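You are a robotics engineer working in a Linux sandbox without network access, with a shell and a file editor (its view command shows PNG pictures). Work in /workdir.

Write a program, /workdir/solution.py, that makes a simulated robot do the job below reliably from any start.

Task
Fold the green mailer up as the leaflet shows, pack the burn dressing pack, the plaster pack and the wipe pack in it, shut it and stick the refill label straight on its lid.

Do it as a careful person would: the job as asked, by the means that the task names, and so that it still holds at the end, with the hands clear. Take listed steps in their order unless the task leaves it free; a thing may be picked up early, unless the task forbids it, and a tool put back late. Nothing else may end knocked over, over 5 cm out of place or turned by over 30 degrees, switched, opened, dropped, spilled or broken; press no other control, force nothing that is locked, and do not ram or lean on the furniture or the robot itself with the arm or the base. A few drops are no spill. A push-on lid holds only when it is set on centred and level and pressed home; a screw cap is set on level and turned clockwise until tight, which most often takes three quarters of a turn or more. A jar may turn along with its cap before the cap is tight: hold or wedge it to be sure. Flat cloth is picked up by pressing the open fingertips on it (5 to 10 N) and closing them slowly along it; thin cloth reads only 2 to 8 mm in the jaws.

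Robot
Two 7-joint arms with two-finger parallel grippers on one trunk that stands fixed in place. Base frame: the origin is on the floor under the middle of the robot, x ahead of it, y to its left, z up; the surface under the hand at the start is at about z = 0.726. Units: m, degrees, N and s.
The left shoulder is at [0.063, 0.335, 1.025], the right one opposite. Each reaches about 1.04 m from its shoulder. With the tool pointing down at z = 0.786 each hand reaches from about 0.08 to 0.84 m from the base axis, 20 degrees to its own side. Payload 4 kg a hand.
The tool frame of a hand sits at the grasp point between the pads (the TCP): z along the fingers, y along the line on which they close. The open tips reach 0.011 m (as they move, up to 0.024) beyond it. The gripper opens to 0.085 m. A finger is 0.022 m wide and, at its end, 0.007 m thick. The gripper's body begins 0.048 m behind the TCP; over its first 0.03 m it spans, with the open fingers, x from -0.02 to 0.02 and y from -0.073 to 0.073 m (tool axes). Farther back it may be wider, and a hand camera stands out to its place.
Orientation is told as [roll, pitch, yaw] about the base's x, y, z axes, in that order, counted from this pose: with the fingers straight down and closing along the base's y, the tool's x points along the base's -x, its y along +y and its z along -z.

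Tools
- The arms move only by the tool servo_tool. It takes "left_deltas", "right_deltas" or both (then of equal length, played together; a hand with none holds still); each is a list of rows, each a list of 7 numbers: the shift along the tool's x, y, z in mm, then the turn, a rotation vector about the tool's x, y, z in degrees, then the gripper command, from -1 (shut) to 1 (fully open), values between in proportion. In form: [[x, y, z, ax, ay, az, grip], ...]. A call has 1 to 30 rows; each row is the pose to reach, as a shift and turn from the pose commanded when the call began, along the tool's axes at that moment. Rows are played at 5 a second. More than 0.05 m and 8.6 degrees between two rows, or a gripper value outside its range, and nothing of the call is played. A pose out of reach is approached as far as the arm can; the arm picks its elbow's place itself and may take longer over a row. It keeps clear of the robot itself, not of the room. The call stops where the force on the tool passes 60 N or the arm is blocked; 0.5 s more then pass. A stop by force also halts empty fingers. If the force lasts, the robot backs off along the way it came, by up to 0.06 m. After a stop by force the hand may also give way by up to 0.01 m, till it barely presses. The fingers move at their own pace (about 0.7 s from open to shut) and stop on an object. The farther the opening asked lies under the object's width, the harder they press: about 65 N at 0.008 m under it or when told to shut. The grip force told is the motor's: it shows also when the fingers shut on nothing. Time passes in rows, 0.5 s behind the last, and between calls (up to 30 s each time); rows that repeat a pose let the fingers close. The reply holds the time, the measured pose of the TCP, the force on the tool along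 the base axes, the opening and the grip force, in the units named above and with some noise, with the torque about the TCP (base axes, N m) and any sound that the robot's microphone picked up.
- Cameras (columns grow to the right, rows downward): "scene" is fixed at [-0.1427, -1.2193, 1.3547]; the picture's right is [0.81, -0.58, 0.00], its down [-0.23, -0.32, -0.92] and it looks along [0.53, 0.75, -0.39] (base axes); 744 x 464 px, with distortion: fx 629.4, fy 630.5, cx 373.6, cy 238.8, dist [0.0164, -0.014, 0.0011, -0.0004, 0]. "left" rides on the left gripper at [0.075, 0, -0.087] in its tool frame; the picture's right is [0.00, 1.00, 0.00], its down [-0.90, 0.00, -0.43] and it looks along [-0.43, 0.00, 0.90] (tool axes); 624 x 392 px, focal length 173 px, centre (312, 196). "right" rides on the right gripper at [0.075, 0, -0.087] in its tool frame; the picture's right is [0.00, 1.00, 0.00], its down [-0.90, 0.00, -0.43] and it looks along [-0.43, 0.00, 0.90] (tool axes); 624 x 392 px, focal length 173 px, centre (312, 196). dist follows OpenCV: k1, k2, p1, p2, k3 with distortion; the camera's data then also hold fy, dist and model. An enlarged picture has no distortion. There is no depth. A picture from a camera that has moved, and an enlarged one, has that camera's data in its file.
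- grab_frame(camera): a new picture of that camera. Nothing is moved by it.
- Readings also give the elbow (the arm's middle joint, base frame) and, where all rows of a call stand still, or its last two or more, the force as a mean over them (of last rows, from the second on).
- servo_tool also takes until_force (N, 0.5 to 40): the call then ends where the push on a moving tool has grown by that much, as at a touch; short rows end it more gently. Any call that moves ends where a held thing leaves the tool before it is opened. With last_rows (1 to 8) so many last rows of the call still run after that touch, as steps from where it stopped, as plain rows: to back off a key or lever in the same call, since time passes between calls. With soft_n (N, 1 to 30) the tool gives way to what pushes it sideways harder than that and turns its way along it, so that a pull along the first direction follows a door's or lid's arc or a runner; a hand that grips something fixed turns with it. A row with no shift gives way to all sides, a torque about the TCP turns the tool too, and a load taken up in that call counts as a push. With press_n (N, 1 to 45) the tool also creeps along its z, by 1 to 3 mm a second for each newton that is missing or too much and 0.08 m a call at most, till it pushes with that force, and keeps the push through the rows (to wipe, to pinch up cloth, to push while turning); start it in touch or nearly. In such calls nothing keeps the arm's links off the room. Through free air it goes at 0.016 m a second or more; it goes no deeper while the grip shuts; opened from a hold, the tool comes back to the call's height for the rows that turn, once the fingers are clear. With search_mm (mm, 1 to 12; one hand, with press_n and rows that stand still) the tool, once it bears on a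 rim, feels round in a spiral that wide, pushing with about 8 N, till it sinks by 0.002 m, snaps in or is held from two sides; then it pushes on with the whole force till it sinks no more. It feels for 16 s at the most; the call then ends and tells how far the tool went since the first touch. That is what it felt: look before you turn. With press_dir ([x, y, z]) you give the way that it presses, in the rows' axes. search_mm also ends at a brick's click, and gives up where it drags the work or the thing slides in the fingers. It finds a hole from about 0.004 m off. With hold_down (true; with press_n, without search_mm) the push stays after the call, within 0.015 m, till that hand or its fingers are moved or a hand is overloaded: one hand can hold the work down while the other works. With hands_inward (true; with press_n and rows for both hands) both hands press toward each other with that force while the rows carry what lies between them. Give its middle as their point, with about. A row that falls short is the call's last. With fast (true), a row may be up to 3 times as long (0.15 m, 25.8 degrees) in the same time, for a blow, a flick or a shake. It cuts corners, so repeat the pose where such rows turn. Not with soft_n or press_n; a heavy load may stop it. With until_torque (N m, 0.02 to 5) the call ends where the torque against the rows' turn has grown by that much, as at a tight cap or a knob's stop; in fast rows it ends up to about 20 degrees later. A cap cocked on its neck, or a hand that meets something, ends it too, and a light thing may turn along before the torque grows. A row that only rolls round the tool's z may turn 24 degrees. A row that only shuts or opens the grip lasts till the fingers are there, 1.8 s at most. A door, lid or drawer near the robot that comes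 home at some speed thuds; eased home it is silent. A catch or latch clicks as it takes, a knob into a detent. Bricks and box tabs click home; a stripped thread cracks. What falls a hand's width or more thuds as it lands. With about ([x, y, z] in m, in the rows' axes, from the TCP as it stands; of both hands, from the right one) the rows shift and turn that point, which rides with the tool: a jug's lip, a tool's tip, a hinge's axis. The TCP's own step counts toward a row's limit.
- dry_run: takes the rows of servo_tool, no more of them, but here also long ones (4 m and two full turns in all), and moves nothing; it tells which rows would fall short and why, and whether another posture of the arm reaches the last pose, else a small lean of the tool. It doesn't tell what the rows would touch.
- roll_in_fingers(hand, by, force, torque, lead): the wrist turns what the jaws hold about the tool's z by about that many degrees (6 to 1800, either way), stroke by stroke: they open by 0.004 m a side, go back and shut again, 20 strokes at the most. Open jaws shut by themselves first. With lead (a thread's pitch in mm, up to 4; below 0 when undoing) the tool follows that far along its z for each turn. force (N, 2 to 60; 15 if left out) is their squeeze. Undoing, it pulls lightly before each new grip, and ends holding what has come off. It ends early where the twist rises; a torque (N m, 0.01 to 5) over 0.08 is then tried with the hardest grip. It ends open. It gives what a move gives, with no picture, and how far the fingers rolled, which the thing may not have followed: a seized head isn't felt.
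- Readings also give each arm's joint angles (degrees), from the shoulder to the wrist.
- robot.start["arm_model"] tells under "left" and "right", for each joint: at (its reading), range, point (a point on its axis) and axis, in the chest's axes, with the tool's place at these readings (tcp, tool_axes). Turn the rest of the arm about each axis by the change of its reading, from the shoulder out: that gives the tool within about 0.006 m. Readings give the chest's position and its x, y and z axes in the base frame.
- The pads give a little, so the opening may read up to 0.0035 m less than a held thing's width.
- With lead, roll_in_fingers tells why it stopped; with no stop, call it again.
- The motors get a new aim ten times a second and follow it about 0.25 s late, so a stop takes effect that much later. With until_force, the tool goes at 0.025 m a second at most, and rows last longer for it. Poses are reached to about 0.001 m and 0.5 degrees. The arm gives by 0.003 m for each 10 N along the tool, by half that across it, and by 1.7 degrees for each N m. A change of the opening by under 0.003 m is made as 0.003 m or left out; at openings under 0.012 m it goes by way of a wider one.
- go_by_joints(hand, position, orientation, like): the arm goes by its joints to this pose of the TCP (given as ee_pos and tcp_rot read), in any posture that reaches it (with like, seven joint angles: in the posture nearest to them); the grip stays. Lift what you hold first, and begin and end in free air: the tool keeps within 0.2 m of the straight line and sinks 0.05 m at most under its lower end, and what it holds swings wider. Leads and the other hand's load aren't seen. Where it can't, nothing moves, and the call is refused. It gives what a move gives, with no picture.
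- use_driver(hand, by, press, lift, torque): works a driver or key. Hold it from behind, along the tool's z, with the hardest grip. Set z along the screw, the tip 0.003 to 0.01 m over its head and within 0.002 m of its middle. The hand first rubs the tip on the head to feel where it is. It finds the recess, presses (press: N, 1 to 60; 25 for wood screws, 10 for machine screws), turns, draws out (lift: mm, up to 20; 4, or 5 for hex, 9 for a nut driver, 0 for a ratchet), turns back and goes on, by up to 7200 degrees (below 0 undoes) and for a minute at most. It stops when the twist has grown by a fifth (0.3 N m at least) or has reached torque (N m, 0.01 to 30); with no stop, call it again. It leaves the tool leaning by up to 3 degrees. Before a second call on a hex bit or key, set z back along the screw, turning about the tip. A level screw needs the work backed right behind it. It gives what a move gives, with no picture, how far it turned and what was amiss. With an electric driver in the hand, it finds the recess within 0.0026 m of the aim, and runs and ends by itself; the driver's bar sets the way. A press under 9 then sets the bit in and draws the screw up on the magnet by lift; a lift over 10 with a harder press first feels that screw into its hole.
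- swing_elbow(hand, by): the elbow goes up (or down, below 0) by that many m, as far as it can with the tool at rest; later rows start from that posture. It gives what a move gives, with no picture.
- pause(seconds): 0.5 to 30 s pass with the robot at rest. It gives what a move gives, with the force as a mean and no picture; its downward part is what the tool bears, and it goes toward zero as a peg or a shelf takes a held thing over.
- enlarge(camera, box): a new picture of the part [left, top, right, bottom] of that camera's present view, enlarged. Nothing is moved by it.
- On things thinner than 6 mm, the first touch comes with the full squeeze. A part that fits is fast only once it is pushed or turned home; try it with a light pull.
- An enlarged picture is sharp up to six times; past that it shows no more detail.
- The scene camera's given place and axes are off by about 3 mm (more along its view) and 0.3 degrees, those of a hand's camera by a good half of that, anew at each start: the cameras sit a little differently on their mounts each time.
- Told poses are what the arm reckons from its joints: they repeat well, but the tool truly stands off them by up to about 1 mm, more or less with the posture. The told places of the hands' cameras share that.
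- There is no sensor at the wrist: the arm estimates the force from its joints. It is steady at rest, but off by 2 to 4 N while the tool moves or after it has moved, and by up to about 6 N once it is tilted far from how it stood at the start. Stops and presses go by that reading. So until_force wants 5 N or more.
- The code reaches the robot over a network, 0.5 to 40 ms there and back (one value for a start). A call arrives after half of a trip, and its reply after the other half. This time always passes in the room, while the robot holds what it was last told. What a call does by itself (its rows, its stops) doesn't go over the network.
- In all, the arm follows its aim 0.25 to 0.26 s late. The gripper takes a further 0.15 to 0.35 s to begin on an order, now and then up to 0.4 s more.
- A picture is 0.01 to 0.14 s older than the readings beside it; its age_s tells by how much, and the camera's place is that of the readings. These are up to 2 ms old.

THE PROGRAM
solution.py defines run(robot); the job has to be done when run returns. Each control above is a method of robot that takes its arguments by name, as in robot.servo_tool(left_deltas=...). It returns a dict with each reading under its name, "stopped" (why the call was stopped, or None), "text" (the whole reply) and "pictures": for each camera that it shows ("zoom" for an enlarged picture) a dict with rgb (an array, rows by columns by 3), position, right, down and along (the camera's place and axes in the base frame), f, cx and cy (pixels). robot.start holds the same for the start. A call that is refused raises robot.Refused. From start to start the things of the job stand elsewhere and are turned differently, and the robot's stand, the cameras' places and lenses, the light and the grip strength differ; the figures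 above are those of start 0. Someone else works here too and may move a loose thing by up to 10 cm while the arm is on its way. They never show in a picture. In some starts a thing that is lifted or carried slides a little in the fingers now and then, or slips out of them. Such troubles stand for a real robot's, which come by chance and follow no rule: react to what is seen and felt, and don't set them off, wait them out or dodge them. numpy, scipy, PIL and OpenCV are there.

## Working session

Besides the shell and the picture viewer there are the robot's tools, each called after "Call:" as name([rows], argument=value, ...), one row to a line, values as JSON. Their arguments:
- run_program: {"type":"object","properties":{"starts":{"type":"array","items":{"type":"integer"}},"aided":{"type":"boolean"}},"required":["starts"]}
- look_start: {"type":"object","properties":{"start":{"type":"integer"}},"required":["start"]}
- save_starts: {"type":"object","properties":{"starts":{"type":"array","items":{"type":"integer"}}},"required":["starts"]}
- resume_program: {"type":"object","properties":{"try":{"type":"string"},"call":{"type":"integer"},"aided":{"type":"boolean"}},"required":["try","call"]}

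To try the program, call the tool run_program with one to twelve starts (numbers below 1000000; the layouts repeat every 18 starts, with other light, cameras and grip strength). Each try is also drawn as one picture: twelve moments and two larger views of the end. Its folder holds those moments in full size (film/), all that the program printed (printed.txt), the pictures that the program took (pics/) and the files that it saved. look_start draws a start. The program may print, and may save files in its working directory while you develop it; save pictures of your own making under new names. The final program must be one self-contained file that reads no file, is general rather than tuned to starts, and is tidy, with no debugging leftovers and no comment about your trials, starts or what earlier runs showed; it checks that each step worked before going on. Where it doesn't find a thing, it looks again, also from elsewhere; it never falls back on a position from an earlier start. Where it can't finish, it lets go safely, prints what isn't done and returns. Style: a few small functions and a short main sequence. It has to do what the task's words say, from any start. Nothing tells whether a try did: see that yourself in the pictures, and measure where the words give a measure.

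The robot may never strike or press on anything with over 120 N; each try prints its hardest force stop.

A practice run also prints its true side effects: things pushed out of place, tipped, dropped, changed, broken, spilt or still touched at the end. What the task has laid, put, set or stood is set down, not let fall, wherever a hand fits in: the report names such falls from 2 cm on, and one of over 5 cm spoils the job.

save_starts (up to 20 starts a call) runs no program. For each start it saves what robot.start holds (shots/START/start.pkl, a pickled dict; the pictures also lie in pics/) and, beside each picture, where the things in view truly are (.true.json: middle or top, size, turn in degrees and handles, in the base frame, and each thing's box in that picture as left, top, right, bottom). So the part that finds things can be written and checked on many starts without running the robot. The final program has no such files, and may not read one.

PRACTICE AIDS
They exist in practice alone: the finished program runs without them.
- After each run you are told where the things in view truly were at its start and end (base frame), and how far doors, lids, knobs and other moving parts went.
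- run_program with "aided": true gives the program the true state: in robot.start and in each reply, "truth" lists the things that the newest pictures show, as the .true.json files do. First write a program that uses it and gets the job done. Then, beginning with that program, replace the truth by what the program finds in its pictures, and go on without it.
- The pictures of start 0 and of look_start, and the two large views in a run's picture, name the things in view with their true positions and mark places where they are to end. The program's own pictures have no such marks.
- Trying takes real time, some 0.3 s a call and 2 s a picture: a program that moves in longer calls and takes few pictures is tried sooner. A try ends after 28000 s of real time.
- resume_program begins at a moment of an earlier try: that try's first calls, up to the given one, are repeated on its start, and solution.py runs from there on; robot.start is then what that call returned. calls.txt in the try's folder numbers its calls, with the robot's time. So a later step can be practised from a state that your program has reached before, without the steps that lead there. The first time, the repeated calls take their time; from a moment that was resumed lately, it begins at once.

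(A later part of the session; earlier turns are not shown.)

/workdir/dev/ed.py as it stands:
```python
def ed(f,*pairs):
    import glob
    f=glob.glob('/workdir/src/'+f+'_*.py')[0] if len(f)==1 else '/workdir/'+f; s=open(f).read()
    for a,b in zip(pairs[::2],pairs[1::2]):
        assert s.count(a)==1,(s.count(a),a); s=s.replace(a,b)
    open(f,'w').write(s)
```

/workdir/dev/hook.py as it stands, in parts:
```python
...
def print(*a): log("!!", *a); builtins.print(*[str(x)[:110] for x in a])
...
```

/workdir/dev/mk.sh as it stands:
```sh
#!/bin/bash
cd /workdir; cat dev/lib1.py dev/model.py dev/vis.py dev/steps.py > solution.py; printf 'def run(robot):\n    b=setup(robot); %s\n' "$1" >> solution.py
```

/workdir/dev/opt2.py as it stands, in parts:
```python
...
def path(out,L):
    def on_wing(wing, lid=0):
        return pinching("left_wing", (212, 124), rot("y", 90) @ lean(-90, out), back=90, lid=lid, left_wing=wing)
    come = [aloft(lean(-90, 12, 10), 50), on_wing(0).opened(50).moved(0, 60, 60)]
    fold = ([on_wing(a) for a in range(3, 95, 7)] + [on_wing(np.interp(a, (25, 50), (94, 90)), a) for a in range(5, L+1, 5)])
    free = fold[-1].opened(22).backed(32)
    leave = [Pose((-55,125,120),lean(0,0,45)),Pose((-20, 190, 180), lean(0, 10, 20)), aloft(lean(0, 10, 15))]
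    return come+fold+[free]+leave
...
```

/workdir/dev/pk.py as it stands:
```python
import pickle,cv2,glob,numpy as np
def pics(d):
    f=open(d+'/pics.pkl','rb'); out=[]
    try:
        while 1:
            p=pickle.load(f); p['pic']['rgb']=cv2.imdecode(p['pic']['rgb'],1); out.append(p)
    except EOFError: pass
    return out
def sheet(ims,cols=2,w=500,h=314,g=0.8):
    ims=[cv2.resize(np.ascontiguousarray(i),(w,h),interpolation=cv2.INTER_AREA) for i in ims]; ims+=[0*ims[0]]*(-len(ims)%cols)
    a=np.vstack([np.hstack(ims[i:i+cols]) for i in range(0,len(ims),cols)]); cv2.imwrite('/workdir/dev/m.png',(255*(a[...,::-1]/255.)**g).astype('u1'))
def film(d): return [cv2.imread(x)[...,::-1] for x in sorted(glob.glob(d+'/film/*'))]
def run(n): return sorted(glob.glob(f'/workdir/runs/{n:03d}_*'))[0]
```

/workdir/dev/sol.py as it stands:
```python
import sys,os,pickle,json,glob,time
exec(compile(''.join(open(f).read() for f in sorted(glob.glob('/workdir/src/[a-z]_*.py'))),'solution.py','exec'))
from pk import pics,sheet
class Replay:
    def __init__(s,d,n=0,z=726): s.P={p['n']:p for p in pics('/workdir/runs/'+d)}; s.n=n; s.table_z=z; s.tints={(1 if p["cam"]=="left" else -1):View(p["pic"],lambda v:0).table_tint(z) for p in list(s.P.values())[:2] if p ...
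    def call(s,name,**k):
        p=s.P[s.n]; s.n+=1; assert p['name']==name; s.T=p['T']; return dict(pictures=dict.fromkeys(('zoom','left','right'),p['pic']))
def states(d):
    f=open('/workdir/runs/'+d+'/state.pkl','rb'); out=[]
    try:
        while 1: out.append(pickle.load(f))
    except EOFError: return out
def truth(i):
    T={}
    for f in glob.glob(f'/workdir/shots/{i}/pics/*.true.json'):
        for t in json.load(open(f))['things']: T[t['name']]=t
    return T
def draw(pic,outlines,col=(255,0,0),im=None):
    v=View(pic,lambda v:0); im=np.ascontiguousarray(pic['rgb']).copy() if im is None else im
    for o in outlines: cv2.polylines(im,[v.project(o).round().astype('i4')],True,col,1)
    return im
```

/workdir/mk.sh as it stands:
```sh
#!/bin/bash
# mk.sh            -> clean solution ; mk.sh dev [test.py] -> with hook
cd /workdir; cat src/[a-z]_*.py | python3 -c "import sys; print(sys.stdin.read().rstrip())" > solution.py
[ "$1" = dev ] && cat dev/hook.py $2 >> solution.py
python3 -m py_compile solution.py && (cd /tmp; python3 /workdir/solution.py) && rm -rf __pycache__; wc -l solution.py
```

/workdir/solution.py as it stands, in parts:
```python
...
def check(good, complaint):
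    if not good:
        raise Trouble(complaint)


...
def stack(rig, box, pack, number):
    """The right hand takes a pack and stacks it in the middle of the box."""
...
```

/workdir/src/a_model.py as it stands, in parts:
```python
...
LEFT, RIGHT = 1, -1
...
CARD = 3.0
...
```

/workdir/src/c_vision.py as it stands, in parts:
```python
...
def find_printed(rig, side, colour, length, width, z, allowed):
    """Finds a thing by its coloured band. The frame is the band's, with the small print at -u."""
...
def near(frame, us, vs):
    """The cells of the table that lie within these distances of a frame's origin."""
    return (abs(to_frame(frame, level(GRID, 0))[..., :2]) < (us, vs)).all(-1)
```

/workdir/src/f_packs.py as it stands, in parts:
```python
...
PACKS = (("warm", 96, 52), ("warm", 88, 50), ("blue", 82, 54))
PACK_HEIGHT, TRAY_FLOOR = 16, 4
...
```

```bash
cd /workdir; head -3 runs/097_start179/calls.txt | cut -c1-200; cat runs/097_start179/pics/014_zoom.json | head -c 600; cd dev; python3 - <<'E'
from pk import *
import json
ims=[]
for d in sorted(glob.glob('/workdir/runs/097_*')):
    row=[]
    for j in sorted(glob.glob(d+'/pics/*zoom.json')):
        c=json.load(open(j)); c=c.get('camera',c) if isinstance(c.get('camera'),dict) else c
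        p=np.array(c['position'])*1000
        if abs(p[1]+20)<90 and 950<p[2]<1030 and p[0]>570: row.append(j[:-4]+'png')
    print(d[-3:],[r.split('/')[-1][:3] for r in row])
    row=row[:3]+[sorted(glob.glob(d+'/pics/*zoom.png'))[-1]]
    ims+=[cv2.imread(r)[...,::-1] for r in row]
sheet(ims,cols=8,w=190,h=130)
E
```

```text
1 8.0 s go_by_joints
2 9.9 s servo_tool
3 17.4 s go_by_joints
{"position": [0.6386, 0.1378, 0.957], "right": [-0.4495, -0.8933, -0.003], "down": [-0.8068, 0.4046, 0.4305], "along": [-0.3833, 0.1959, -0.9026], "f": 275.5, "cx": 127.3, "cy": 312.0, "age_s": 0.021}176 ['316', '351', '384']
177 ['288', '323', '358']
178 ['295', '334', '371']
179 ['296', '369', '410']
180 ['014', '293', '331', '366']
181 ['040', '314', '353', '393']
182 ['293', '353', '388']
183 ['301', '342', '424']
184 ['295', '331', '364']
185 ['297', '333', '368']
186 ['293', '328', '362']
187 ['290', '324', '359']
```

View /workdir/dev/m.png

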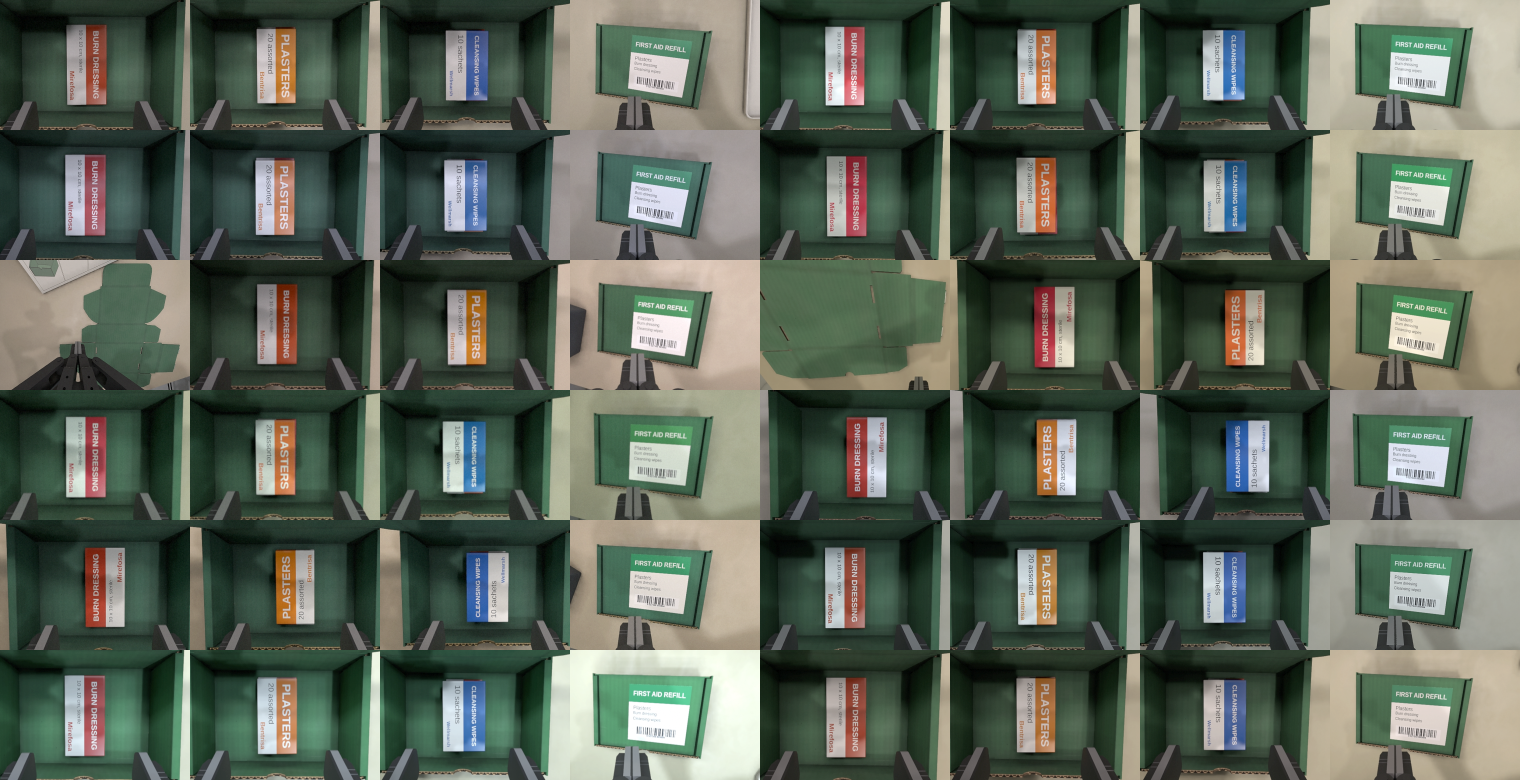

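View /workdir/runs/097_start179/film.png

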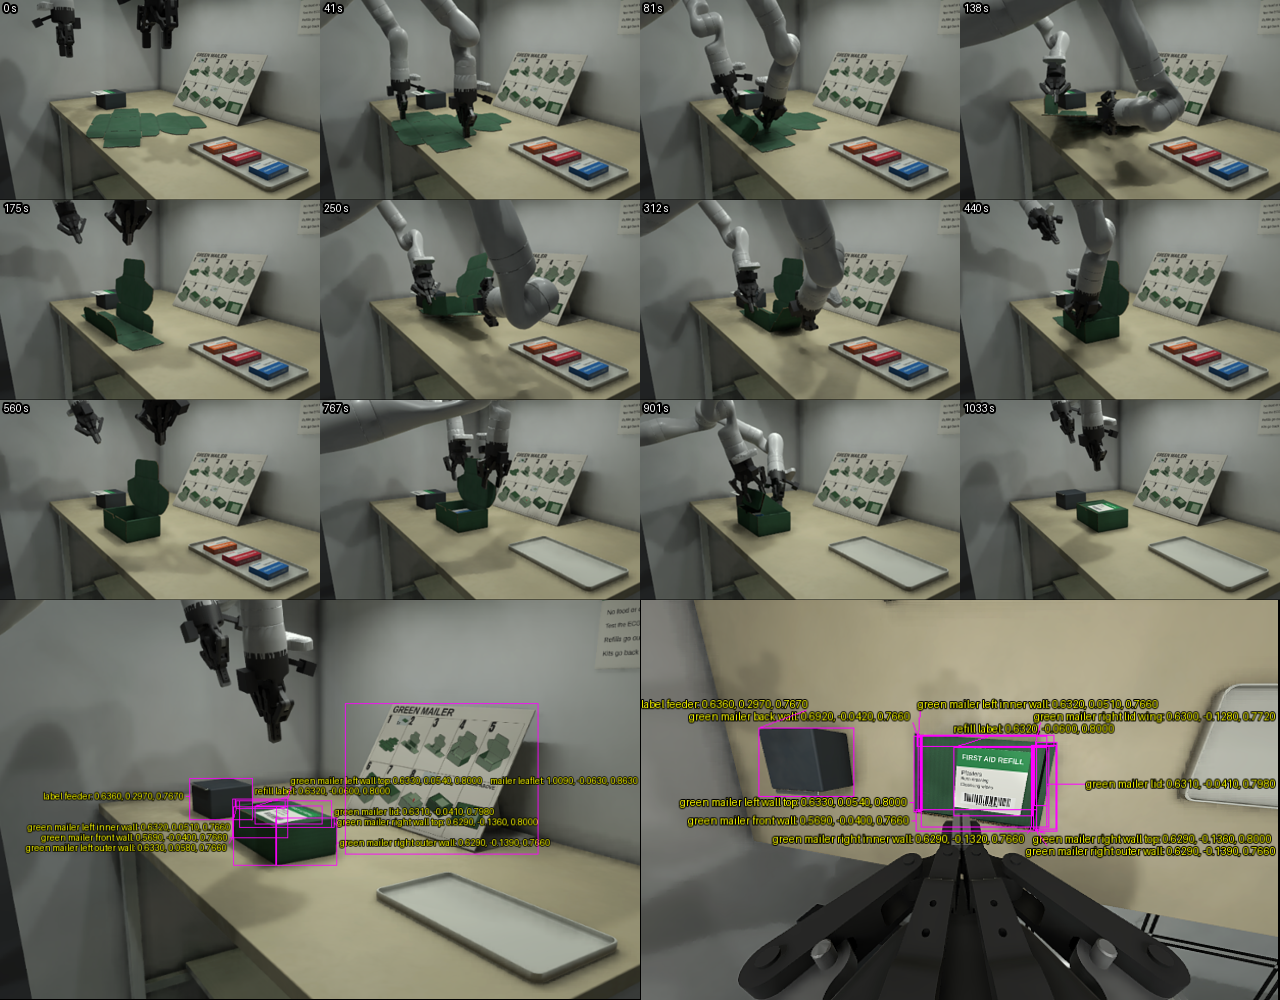

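```bash
cd /workdir; cmp solution.py dev/clean_v3.py && cmp solution.py runs/097_start187/solution.py && echo same; grep -n -E "open\(|pickle|print\(|TODO|truth|import " solution.py; grep -n "#" solution.py | cut -c1-110
python3 - <<'E'
import numpy as np
# label turn against the box, from the true places of the two outer walls
D={176:(-93,(630,-64),(634,133)),177:(-91,(627,-143),(628,54)),178:(-95,(622,-138),(634,59)),179:(-91,(629,-139),(633,58)),180:(-92,(625,-137),(632,60)),181:(-95,(621,-139),(630,58)),182:(-90,(631,-142),(631,55)),183:(-90,(628,-143),(628,54)),184:(-90,(632,-140),(633,57)),185:(-89,(632,-141),(630,56)),186:(-90,(629,-142),(629,55)),187:(-91,(629,-138),(633,59))}
print({k:round(float(y-(np.degrees(np.arctan2(l[1]-r[1],l[0]-r[0]))-180)),1) for k,(y,r,l) in D.items()})
E
for s in 179 182 183; do ls runs/097_start$s/pics | grep png | awk -F_ '$1>295 && $1<425' | tr '\n' ' ' | sed 's/.png//g'; echo; done
```

```text
same
8:import contextlib
9:import functools
10:import itertools
11:import re
13:import cv2
14:import numpy as np
15:from scipy import ndimage, optimize
16:from scipy.spatial.transform import Rotation
603:    def small_print(frame):
1406:            print(f"Trying to {name}: {trouble}.")
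1419:        print(f"Stopped, as {trouble}. Not done:", ", ".join(name for name, *_ in to_do))
38:# ---------------------------------------------------------------- geometry
136:# ---------------------------------------------------------------- the mailer's panels
200:# ---------------------------------------------------------------- moving
420:# ---------------------------------------------------------------- seeing
622:# ---------------------------------------------------------------- the table
795:# ---------------------------------------------------------------- folding the mailer
1048:# ---------------------------------------------------------------- packing
1153:# ---------------------------------------------------------------- shutting the lid
1267:# ---------------------------------------------------------------- the label
1380:# ---------------------------------------------------------------- the job
{176: -1.8, 177: -0.7, 178: -1.5, 179: 0.2, 180: 0.0, 181: -2.4, 182: 0.0, 183: 0.0, 184: 0.3, 185: 0.4, 186: 0.0, 187: 0.2}
296_zoom 301_right 302_right 303_zoom 306_right 307_right 308_zoom 331_left 332_zoom 333_right 334_zoom 337_right 338_right 339_zoom 340_right 343_right 344_right 345_zoom 356_left 357_zoom 358_right 359_zoom 367_right 368_right 369_zoom 373_right 374_right 375_zoom 378_right 379_right 380_zoom 398_left 399_zoom 400_right 401_zoom 408_right 409_right 410_zoom 424_left 
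297_right 298_right 299_zoom 303_right 304_right 305_zoom 315_left 316_zoom 317_right 318_zoom 321_right 322_right 323_zoom 324_right 327_right 328_right 329_zoom 341_left 342_zoom 343_right 344_zoom 351_right 352_right 353_zoom 357_right 358_right 359_zoom 363_right 364_right 365_zoom 376_left 377_zoom 378_right 379_zoom 386_right 387_right 388_zoom 402_left 403_zoom 404_right 405_zoom 413_left 414_zoom 415_right 416_zoom 
299_right 300_right 301_zoom 305_right 306_right 307_zoom 310_right 311_right 312_zoom 330_left 331_zoom 332_right 333_zoom 340_right 341_right 342_zoom 347_right 348_right 349_zoom 352_right 353_right 354_zoom 385_left 386_zoom 387_right 388_zoom 391_right 392_right 393_zoom 396_right 397_right 398_zoom 412_left 413_zoom 414_right 415_zoom 422_right 423_right 424_zoom 
```

```bash
cd /workdir/dev; python3 - <<'E'
from pk import *
L=[(180,'366_zoom'),(181,'393_zoom'),(179,'306_right'),(179,'343_right'),(182,'303_right'),(182,'327_right'),(183,'352_right'),(183,'396_right')]
sheet([cv2.imread(f'/workdir/runs/097_start{s}/pics/{n}.png')[...,::-1] for s,n in L],cols=4,w=390,h=245)
E
```

```text
(no output)
```

View /workdir/dev/m.png

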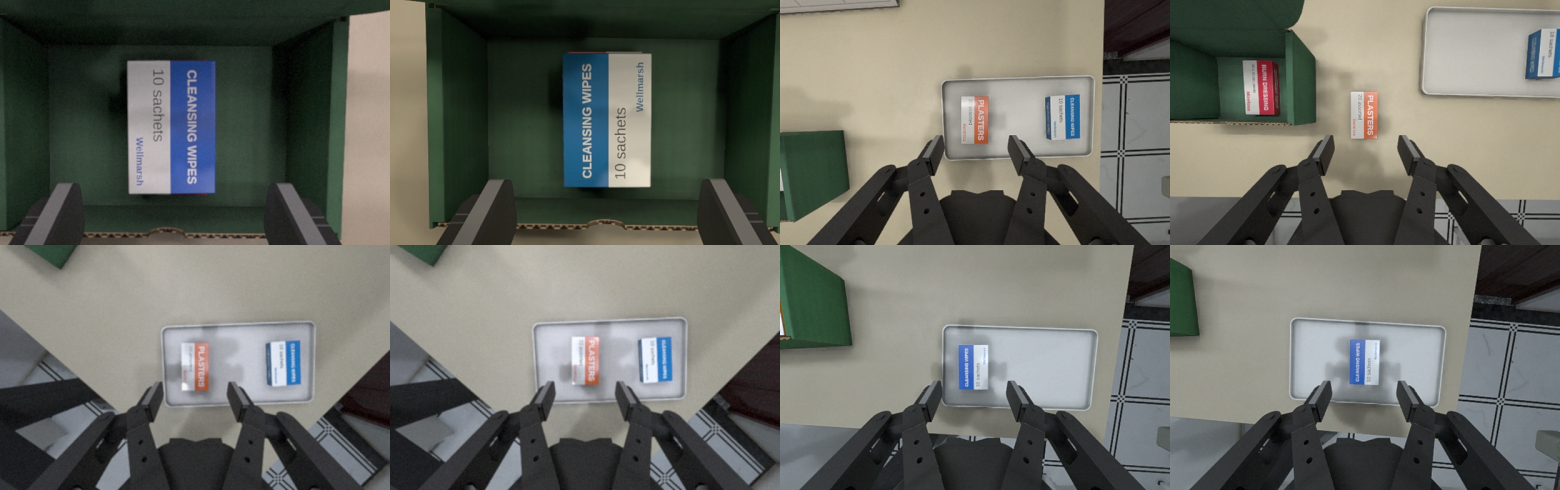

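```bash
cd /workdir/dev; cat > t15.py <<'E'
from sol import *
from multiprocessing import Pool
def one(d):
    try:
        S=states(d); P=pics('/workdir/runs/'+d)
    except Exception: return None
    out=[]
    for number,name in enumerate(('burn','plaster','wipe')):
        st=[s for s in S if name in s[0]]
        if not st: return None
        i=max(k for k,s in enumerate(S) if name in s[0])
        if i+1>=len(S) or P[0]['n']>12: return None
        box=S[i+1][3]; n=S[i+1][1]
        ns=[p['n'] for p in P if p['n']<n and p['who'][2:4]==['find_printed','put_in']]
        if len(ns)<3: return None
        r=Replay(d,ns[-3],S[i][4]); c,l,w=PACKS[number]
        try: f=find_printed(r,RIGHT,c,l,w/2,box['z']+CARD+PACK_HEIGHT*(number+1),near(box,65,95))
        except Exception as e: return None
        out.append(round(float(f['hue'])) if f else None)
    return d,out
ds=[os.path.basename(d) for d in sorted(glob.glob('/workdir/runs/0[789]*')) if int(os.path.basename(d)[:3])>=77]
with Pool(4) as p: R=[r for r in p.map(one,ds) if r]
print(len(R),[o for d,o in R]); print(sorted(o[0]-o[1] for d,o in R))
E
timeout 550 python3 t15.py; python3 - <<'E'
import json,glob,cv2,numpy as np
ims=[]
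for s in (0,2,3,4,5,6,9,10,11,13,15,16):
    t=[t for t in json.load(open(f'/workdir/shots/{s}/pics/000_scene.true.json'))['things'] if 'leaflet' in t['name']]
    if not t: continue
    l,tp,r,b=[int(x) for x in t[0]['box']]; im=cv2.imread(f'/workdir/shots/{s}/pics/000_scene.png')[max(tp,0):b,max(l,0):r]
    ims.append(cv2.resize(im,(360,300),interpolation=cv2.INTER_CUBIC))
print(len(ims))
if ims:
    ims+=[0*ims[0]]*(-len(ims)%4); cv2.imwrite('/workdir/dev/m.png',np.vstack([np.hstack(ims[i:i+4]) for i in range(0,len(ims),4)]))
E
```

```text
0 []
[]
0
```

View /workdir/dev/m.png

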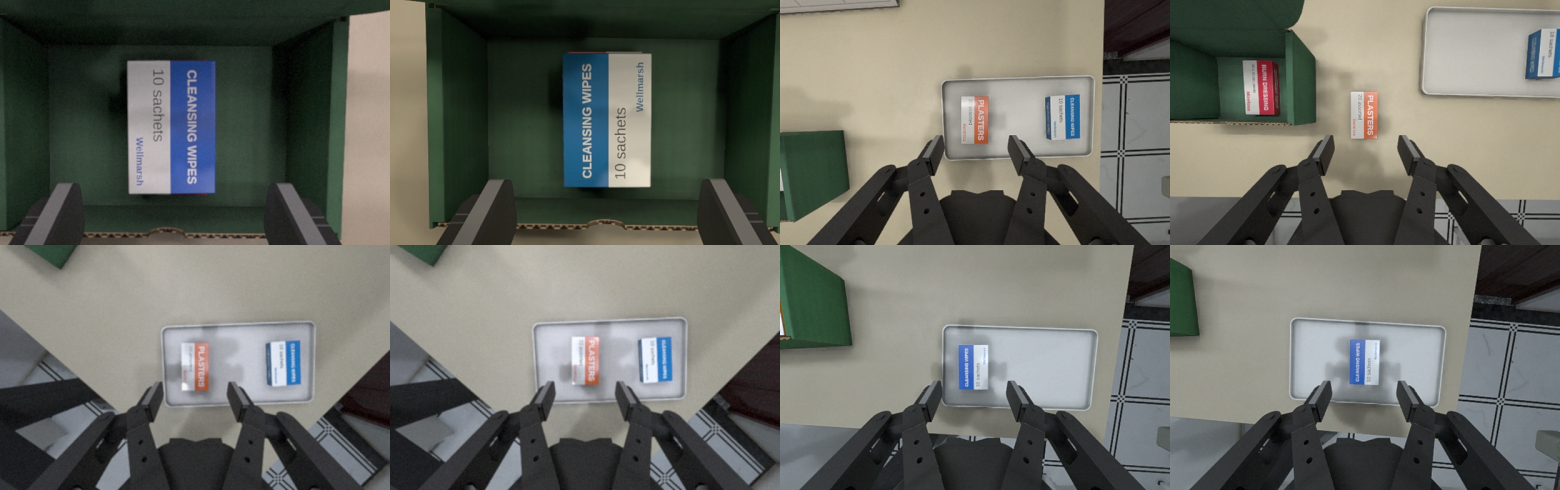

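```bash
cd /workdir/dev; sed -i "s/p\['who'\]\[2:4\]/p['who'][3:5]/" t15.py; timeout 550 python3 t15.py; python3 - <<'E'
import json,glob,cv2,numpy as np
ims=[]
for d in sorted(glob.glob('/workdir/runs/097_*')):
    P={177:(1.015,.07,.867),178:(.987,-.145,.86),179:(1.009,-.063,.863),180:(1.013,-.158,.858),181:(1.025,-.04,.861),182:(1.028,-.131,.858),183:(1.006,-.136,.864),184:(1.007,-.176,.858),185:(1.007,.035,.858),186:(1.018,-.042,.859)}.get(int(d[-3:]))
    if not P: continue
    c=json.load(open(d+'/pics/000_scene.json')); v=np.array(P)-c['position']; z=v@c['along']
    u,w=int(c['cx']+c['f']*(v@c['right'])/z),int(c['cy']+c['f']*(v@c['down'])/z)
    im=cv2.copyMakeBorder(cv2.imread(d+'/pics/000_scene.png'),150,150,150,150,0)[w+60:w+240,u+35:u+265]
    ims.append(cv2.resize(im,(300,235),interpolation=cv2.INTER_CUBIC))
ims+=[0*ims[0]]*(-len(ims)%5); cv2.imwrite('/workdir/dev/m.png',np.vstack([np.hstack(ims[i:i+5]) for i in range(0,len(ims),5)]))
E
```

```text
0 []
[]
```

View /workdir/dev/m.png

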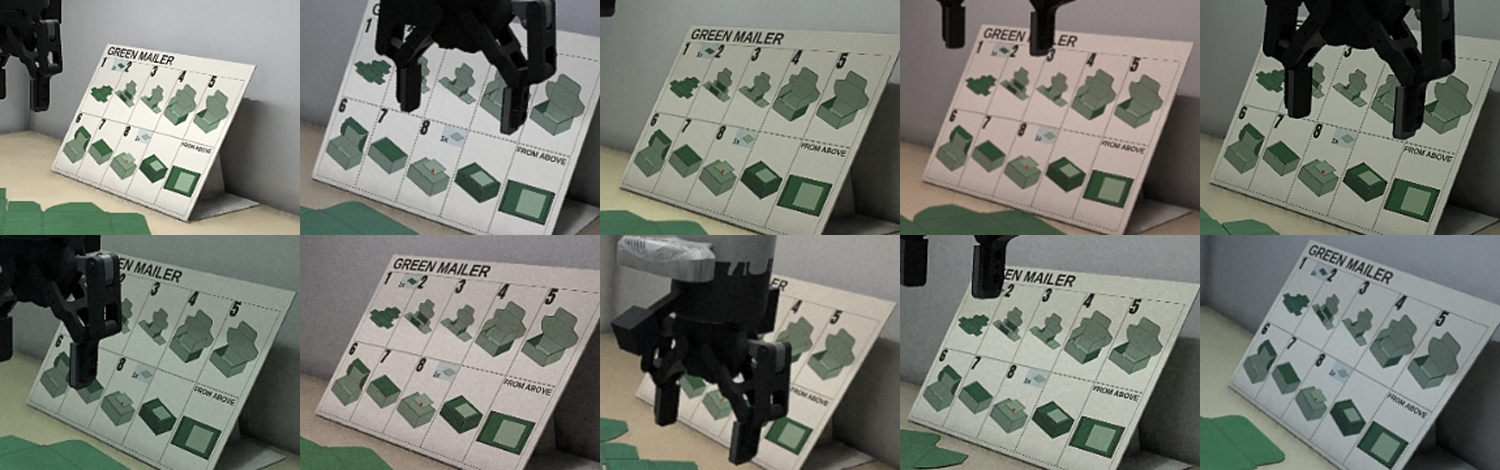

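```bash
cd /workdir/dev; python3 -c "
from pk import *
P=pics('/workdir/runs/092_start130'); print(P[0]['n'],set(tuple(p['who']) for p in P if 'find_printed' in p['who']))"; sed -i "s/p\['who'\]\[3:5\]==\['find_printed','put_in'\]/'find_printed' in p['who'] and 'put_in' in p['who']/; s/except Exception as e: return None/except Exception as e: return print(d,repr(e))/" t15.py; timeout 550 python3 t15.py | tail -5
```

```text
5 {('snapshot', 'find_printed', 'see_pack', 'stack', 'put_in'), ('snapshot', 'find_printed', 'put_in', 'f', 'attempt'), ('snapshot', 'find_printed', 'see_pack', 'find_pack', 'put_in'), ('snapshot', 'find_printed', 'see_label', 'lay_label', 'f'), ('snapshot', 'find_printed', 'see_label', 'find_label', 'lay_label')}
42 [[1, -46, 145], [-16, -57, 128], [-20, -59, 120], [1, -41, 133], [12, -29, 143], [-14, -57, 131], [-32, -67, 123], [-11, -56, 124], [-21, -58, 118], [-4, -48, 142], [-26, -61, 117], [-1, -44, 132], [19, -23, 147], [15, -24, 138], [1, -52, 143], [-6, -54, 140], [-19, -60, 127], [-8, -55, 134], [10, -34, 150], [-12, -61, 139], [-14, -63, 132], [-9, -54, 131], [-23, -60, 129], [11, -31, 132], [8, -35, 139], [-27, -68, 133], [16, -27, 138], [-4, -50, 129], [-23, -73, 143], [-30, -69, 127], [2, -48, 130], [5, -44, 143], [-12, -60, 141], [-7, -49, 126], [12, -37, 149], [-5, -44, 127], [-26, -64, 120], [6, -46, 142], [13, -37, 152], [-21, -60, 133], [19, -25, 143], [-2, -56, 149]]
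[35, 35, 37, 37, 38, 39, 39, 39, 39, 39, 41, 41, 41, 41, 42, 42, 42, 42, 43, 43, 43, 43, 44, 44, 44, 45, 45, 46, 47, 47, 48, 48, 49, 49, 49, 49, 50, 50, 50, 52, 53, 54]
```

```bash
cd /workdir && python3 - <<'E'
import sys; sys.path.insert(0,'dev')
from ed import ed
ed('f','''    check(inside, "the pack is not in the box")
''','''    check(inside and abs(inside["hue"] - box.get("top_hue", np.inf)) > 15, "the pack is not in the box")
    box["top_hue"] = inside["hue"]
''','and looks whether it is inside."""','and looks whether its colour now tops the stack."""')
E
./mk.sh; cp solution.py dev/clean_v4.py; grep -n "find_printed" dev/fake.py
```

```text
1420 solution.py
43:def find_printed(*a): return True
```

Call:
run_program(starts=[188,189,190,191,192,193,194,195,196,197,198,199])

```text
start 188: the program ran to its end; ended at 970 s after 463 calls; force stops 0; side effects: none; picture: runs/098_start188/film.png
truly, at the start (base frame, m): green mailer middle [0.581, 0.034, 0.737], turned -69.0 degrees; burn dressing pack middle [0.607, -0.409, 0.747], turned -14.0 degrees; green mailer inside top [0.585, 0.035, 0.738], turned -69.0 degrees; plaster pack middle [0.587, -0.489, 0.747], turned -16.0 degrees; wipe pack middle [0.627, -0.326, 0.747], turned -12.0 degrees; refill label middle [0.615, 0.386, 0.81], turned -83.0 degrees; green mailer left outer wall middle [0.534, 0.158, 0.737], turned to 0.0 degrees (shut 90.0, open 0.0); green mailer left wall top middle [0.521, 0.194, 0.737], turned to 0.0 degrees (shut 90.0, open 0.0); green mailer left front ear middle [0.449, 0.115, 0.737], turned to -0.0 degrees (shut 90.0, open 0.0); green mailer left inner wall middle [0.508, 0.229, 0.737], turned to 0.0 degrees (shut 90.0, open 0.0); green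 mailer left back ear middle [0.626, 0.182, 0.737], turned to 0.0 degrees (shut 90.0, open 0.0); green mailer front wall middle [0.491, 0.0, 0.737], turned to 0.0 degrees (shut 90.0, open 0.0); green mailer back wall middle [0.671, 0.068, 0.737], turned to -0.0 degrees (shut 90.0, open 0.0); green mailer right front ear middle [0.536, -0.114, 0.737], turned to -0.0 degrees (shut 90.0, open 0.0); refill tray middle [0.607, -0.409, 0.742], turned -14.0 degrees; green mailer left lid wing middle [0.72, 0.207, 0.737], turned to 0.0 degrees (shut 90.0, open 0.0)
truly, at the end (base frame, m): refill label middle [0.631, -0.062, 0.805], turned -90.0 degrees; green mailer lid middle [0.632, -0.042, 0.803], turned to 91.5 degrees (shut 90.0, open 0.0); green mailer right wall top middle [0.631, -0.137, 0.806], turned to 89.2 degrees (shut 90.0, open 0.0); green mailer left wall top middle [0.631, 0.053, 0.806], turned to 91.1 degrees (shut 90.0, open 0.0); green mailer front wall middle [0.569, -0.042, 0.771], turned to 89.5 degrees (shut 90.0, open 0.0); green mailer tuck flap middle [0.572, -0.042, 0.77], turned to 88.1 degrees (shut 90.0, open 0.0); green mailer right lid wing middle [0.632, -0.129, 0.778], turned to 89.1 degrees (shut 90.0, open 0.0); green mailer right inner wall middle [0.631, -0.133, 0.772], turned to 90.2 degrees (shut 90.0, open 0.0); green mailer back wall middle [0.692, -0.042, 0.771], turned to 90.7 degrees (shut 90.0, open 0.0); green mailer right front ear middle [0.597, -0.137, 0.77], turned to 89.8 degrees (shut 90.0, open 0.0); green mailer left lid wing middle [0.632, 0.046, 0.778], turned to 89.1 degrees (shut 90.0, open 0.0); green mailer right outer wall middle [0.631, -0.14, 0.772], turned to 89.6 degrees (shut 90.0, open 0.0); green mailer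 left inner wall middle [0.631, 0.05, 0.772], turned to 88.3 degrees (shut 90.0, open 0.0); green mailer left outer wall middle [0.631, 0.057, 0.772], turned to 89.6 degrees (shut 90.0, open 0.0); label feeder middle [0.652, 0.391, 0.773], turned -83.0 degrees; refill tray middle [0.607, -0.409, 0.742], turned -14.0 degrees
truly, parts that move: green mailer left outer wall turns from 90 (shut) to 0 (open) degrees: 0 at the start, -0.6 to 90.4 on the way, 89.6 at the end; green mailer left wall top turns from 90 (shut) to 0 (open) degrees: 0 at the start, 0 to 93.2 on the way, 91.1 at the end; green mailer left front ear turns from 90 (shut) to 0 (open) degrees: -0 at the start, -8.5 to 172 on the way, 90 at the end; green mailer left inner wall turns from 90 (shut) to 0 (open) degrees: 0 at the start, -0.3 to 100.8 on the way, 88.3 at the end; green mailer left back ear turns from 90 (shut) to 0 (open) degrees: 0 at the start, -14.2 to 121.7 on the way, 89.7 at the end; green mailer front wall turns from 90 (shut) to 0 (open) degrees: 0 at the start, 0 to 139 on the way, 89.5 at the end; green mailer back wall turns from 90 (shut) to 0 (open) degrees: -0 at the start, -0.6 to 148.6 on the way, 90.7 at the end; green mailer right front ear turns from 90 (shut) to 0 (open) degrees: -0 at the start, -8.5 to 172 on the way, 89.8 at the end
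Trying to pack the wipe pack: a move stopped: stopped in row 1 (right hand): the force on the tool changed by as much as was asked; the commanded pose now lies on the row's line, as far along as the tool got.

start 189: the program ran to its end; ended at 984 s after 442 calls; force stops 0; side effects: none; picture: runs/098_start189/film.png
truly, at the start (base frame, m): green mailer middle [0.557, -0.024, 0.738], turned -107.0 degrees; burn dressing pack middle [0.566, -0.413, 0.749], turned -85.0 degrees; green mailer inside top [0.561, -0.025, 0.74], turned -107.0 degrees; plaster pack middle [0.483, -0.42, 0.749], turned -87.0 degrees; wipe pack middle [0.65, -0.406, 0.749], turned -83.0 degrees; refill label middle [0.522, 0.288, 0.812], turned -80.0 degrees; refill tray middle [0.566, -0.413, 0.744], turned -85.0 degrees; green mailer front wall middle [0.466, 0.003, 0.738], turned to 0.0 degrees (shut 90.0, open 0.0); green mailer right inner wall middle [0.498, -0.224, 0.738], turned to 0.0 degrees (shut 90.0, open 0.0); green mailer right front ear middle [0.432, -0.115, 0.738], turned to -0.0 degrees (shut 90.0, open 0.0); green mailer left front ear middle [0.502, 0.12, 0.738], turned to -0.0 degrees (shut 90.0, open 0.0); green mailer right wall top middle [0.509, -0.188, 0.738], turned to 0.0 degrees (shut 90.0, open 0.0); green mailer right outer wall middle [0.519, -0.152, 0.738], turned to 0.0 degrees (shut 90.0, open 0.0); green mailer right back ear middle [0.613, -0.169, 0.738], turned to 0.0 degrees (shut 90.0, open 0.0); green mailer left outer wall middle [0.596, 0.103, 0.738], turned to 0.0 degrees (shut 90.0, open 0.0); green mailer right lid wing middle [0.708, -0.187, 0.738], turned to 0.0 degrees (shut 90.0, open 0.0)
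truly, at the end (base frame, m): refill label middle [0.629, -0.061, 0.807], turned -91.0 degrees; green mailer lid middle [0.629, -0.043, 0.805], turned to 91.5 degrees (shut 90.0, open 0.0); green mailer right wall top middle [0.629, -0.138, 0.808], turned to 89.2 degrees (shut 90.0, open 0.0); green mailer left wall top middle [0.628, 0.053, 0.808], turned to 90.0 degrees (shut 90.0, open 0.0); green mailer front wall middle [0.566, -0.043, 0.773], turned to 89.4 degrees (shut 90.0, open 0.0); green mailer tuck flap middle [0.57, -0.043, 0.772], turned to 88.1 degrees (shut 90.0, open 0.0); green mailer right lid wing middle [0.63, -0.13, 0.779], turned to 89.1 degrees (shut 90.0, open 0.0); green mailer back wall middle [0.689, -0.042, 0.773], turned to 90.7 degrees (shut 90.0, open 0.0); green mailer right inner wall middle [0.629, -0.134, 0.774], turned to 90.2 degrees (shut 90.0, open 0.0); green mailer left lid wing middle [0.629, 0.045, 0.779], turned to 89.1 degrees (shut 90.0, open 0.0); green mailer right outer wall middle [0.629, -0.141, 0.773], turned to 89.6 degrees (shut 90.0, open 0.0); green mailer left inner wall middle [0.628, 0.049, 0.774], turned to 89.4 degrees (shut 90.0, open 0.0); green mailer left outer wall middle [0.628, 0.056, 0.773], turned to 89.6 degrees (shut 90.0, open 0.0); label feeder middle [0.558, 0.294, 0.774], turned -80.0 degrees; mailer leaflet middle [1.016, -0.035, 0.87], turned -89.0 degrees; refill tray middle [0.566, -0.413, 0.744], turned -85.0 degrees
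truly, parts that move: green mailer front wall turns from 90 (shut) to 0 (open) degrees: 0 at the start, 0 to 140.4 on the way, 89.4 at the end; green mailer right inner wall turns from 90 (shut) to 0 (open) degrees: 0 at the start, 0 to 102.6 on the way, 90.2 at the end; green mailer right front ear turns from 90 (shut) to 0 (open) degrees: -0 at the start, -11.4 to 171.6 on the way, 89.8 at the end; green mailer left front ear turns from 90 (shut) to 0 (open) degrees: -0 at the start, -11.4 to 172 on the way, 90 at the end; green mailer right wall top turns from 90 (shut) to 0 (open) degrees: 0 at the start, 0 to 91.1 on the way, 89.2 at the end; green mailer right outer wall turns from 90 (shut) to 0 (open) degrees: 0 at the start, -0.8 to 90.4 on the way, 89.6 at the end; green mailer right back ear turns from 90 (shut) to 0 (open) degrees: 0 at the start, -34.9 to 117.3 on the way, 89.6 at the end; green mailer left outer wall turns from 90 (shut) to 0 (open) degrees: 0 at the start, 0 to 90.4 on the way, 89.6 at the end

start 190: the program ran to its end; ended at 978 s after 437 calls; force stops 0; side effects: none; picture: runs/098_start190/film.png
truly, at the start (base frame, m): green mailer middle [0.582, -0.061, 0.723], turned -82.0 degrees; burn dressing pack middle [0.589, -0.516, 0.734], turned 109.0 degrees; green mailer inside top [0.586, -0.06, 0.725], turned -82.0 degrees; plaster pack middle [0.668, -0.489, 0.734], turned 107.0 degrees; wipe pack middle [0.509, -0.543, 0.734], turned 111.0 degrees; refill label middle [0.614, 0.28, 0.797], turned -115.0 degrees; green mailer left front ear middle [0.471, 0.047, 0.723], turned to -0.0 degrees (shut 90.0, open 0.0); refill tray middle [0.589, -0.516, 0.729], turned 109.0 degrees; green mailer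 front wall middle [0.487, -0.075, 0.723], turned to 0.0 degrees (shut 90.0, open 0.0); green mailer left outer wall middle [0.563, 0.071, 0.723], turned to 0.0 degrees (shut 90.0, open 0.0); green mailer left wall top middle [0.557, 0.108, 0.723], turned to 0.0 degrees (shut 90.0, open 0.0); green mailer left inner wall middle [0.552, 0.145, 0.723], turned to 0.0 degrees (shut 90.0, open 0.0); green mailer left back ear middle [0.658, 0.074, 0.723], turned to 0.0 degrees (shut 90.0, open 0.0); green mailer right front ear middle [0.506, -0.196, 0.723], turned to -0.0 degrees (shut 90.0, open 0.0); green mailer back wall middle [0.677, -0.047, 0.723], turned to -0.0 degrees (shut 90.0, open 0.0); green mailer right outer wall middle [0.601, -0.192, 0.723], turned to 0.0 degrees (shut 90.0, open 0.0)
truly, at the end (base frame, m): refill label middle [0.629, -0.063, 0.792], turned -90.0 degrees; green mailer lid middle [0.63, -0.042, 0.79], turned to 91.5 degrees (shut 90.0, open 0.0); green mailer right wall top middle [0.628, -0.137, 0.792], turned to 90.1 degrees (shut 90.0, open 0.0); green mailer left wall top middle [0.63, 0.053, 0.792], turned to 90.8 degrees (shut 90.0, open 0.0); green mailer front wall middle [0.567, -0.041, 0.758], turned to 89.4 degrees (shut 90.0, open 0.0); green mailer tuck flap middle [0.57, -0.041, 0.757], turned to 88.1 degrees (shut 90.0, open 0.0); green mailer right lid wing middle [0.63, -0.129, 0.764], turned to 89.1 degrees (shut 90.0, open 0.0); green mailer right inner wall middle [0.628, -0.133, 0.758], turned to 89.3 degrees (shut 90.0, open 0.0); green mailer back wall middle [0.69, -0.042, 0.758], turned to 90.7 degrees (shut 90.0, open 0.0); green mailer right outer wall middle [0.628, -0.14, 0.758], turned to 89.6 degrees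 (shut 90.0, open 0.0); green mailer left lid wing middle [0.631, 0.045, 0.764], turned to 89.1 degrees (shut 90.0, open 0.0); green mailer left inner wall middle [0.63, 0.049, 0.758], turned to 88.6 degrees (shut 90.0, open 0.0); green mailer left outer wall middle [0.63, 0.057, 0.758], turned to 89.6 degrees (shut 90.0, open 0.0); label feeder middle [0.647, 0.264, 0.759], turned -115.0 degrees; mailer leaflet middle [1.02, -0.067, 0.855], turned -92.0 degrees; green plug middle [0.809, 0.062, 1.418], turned -4.0 degrees
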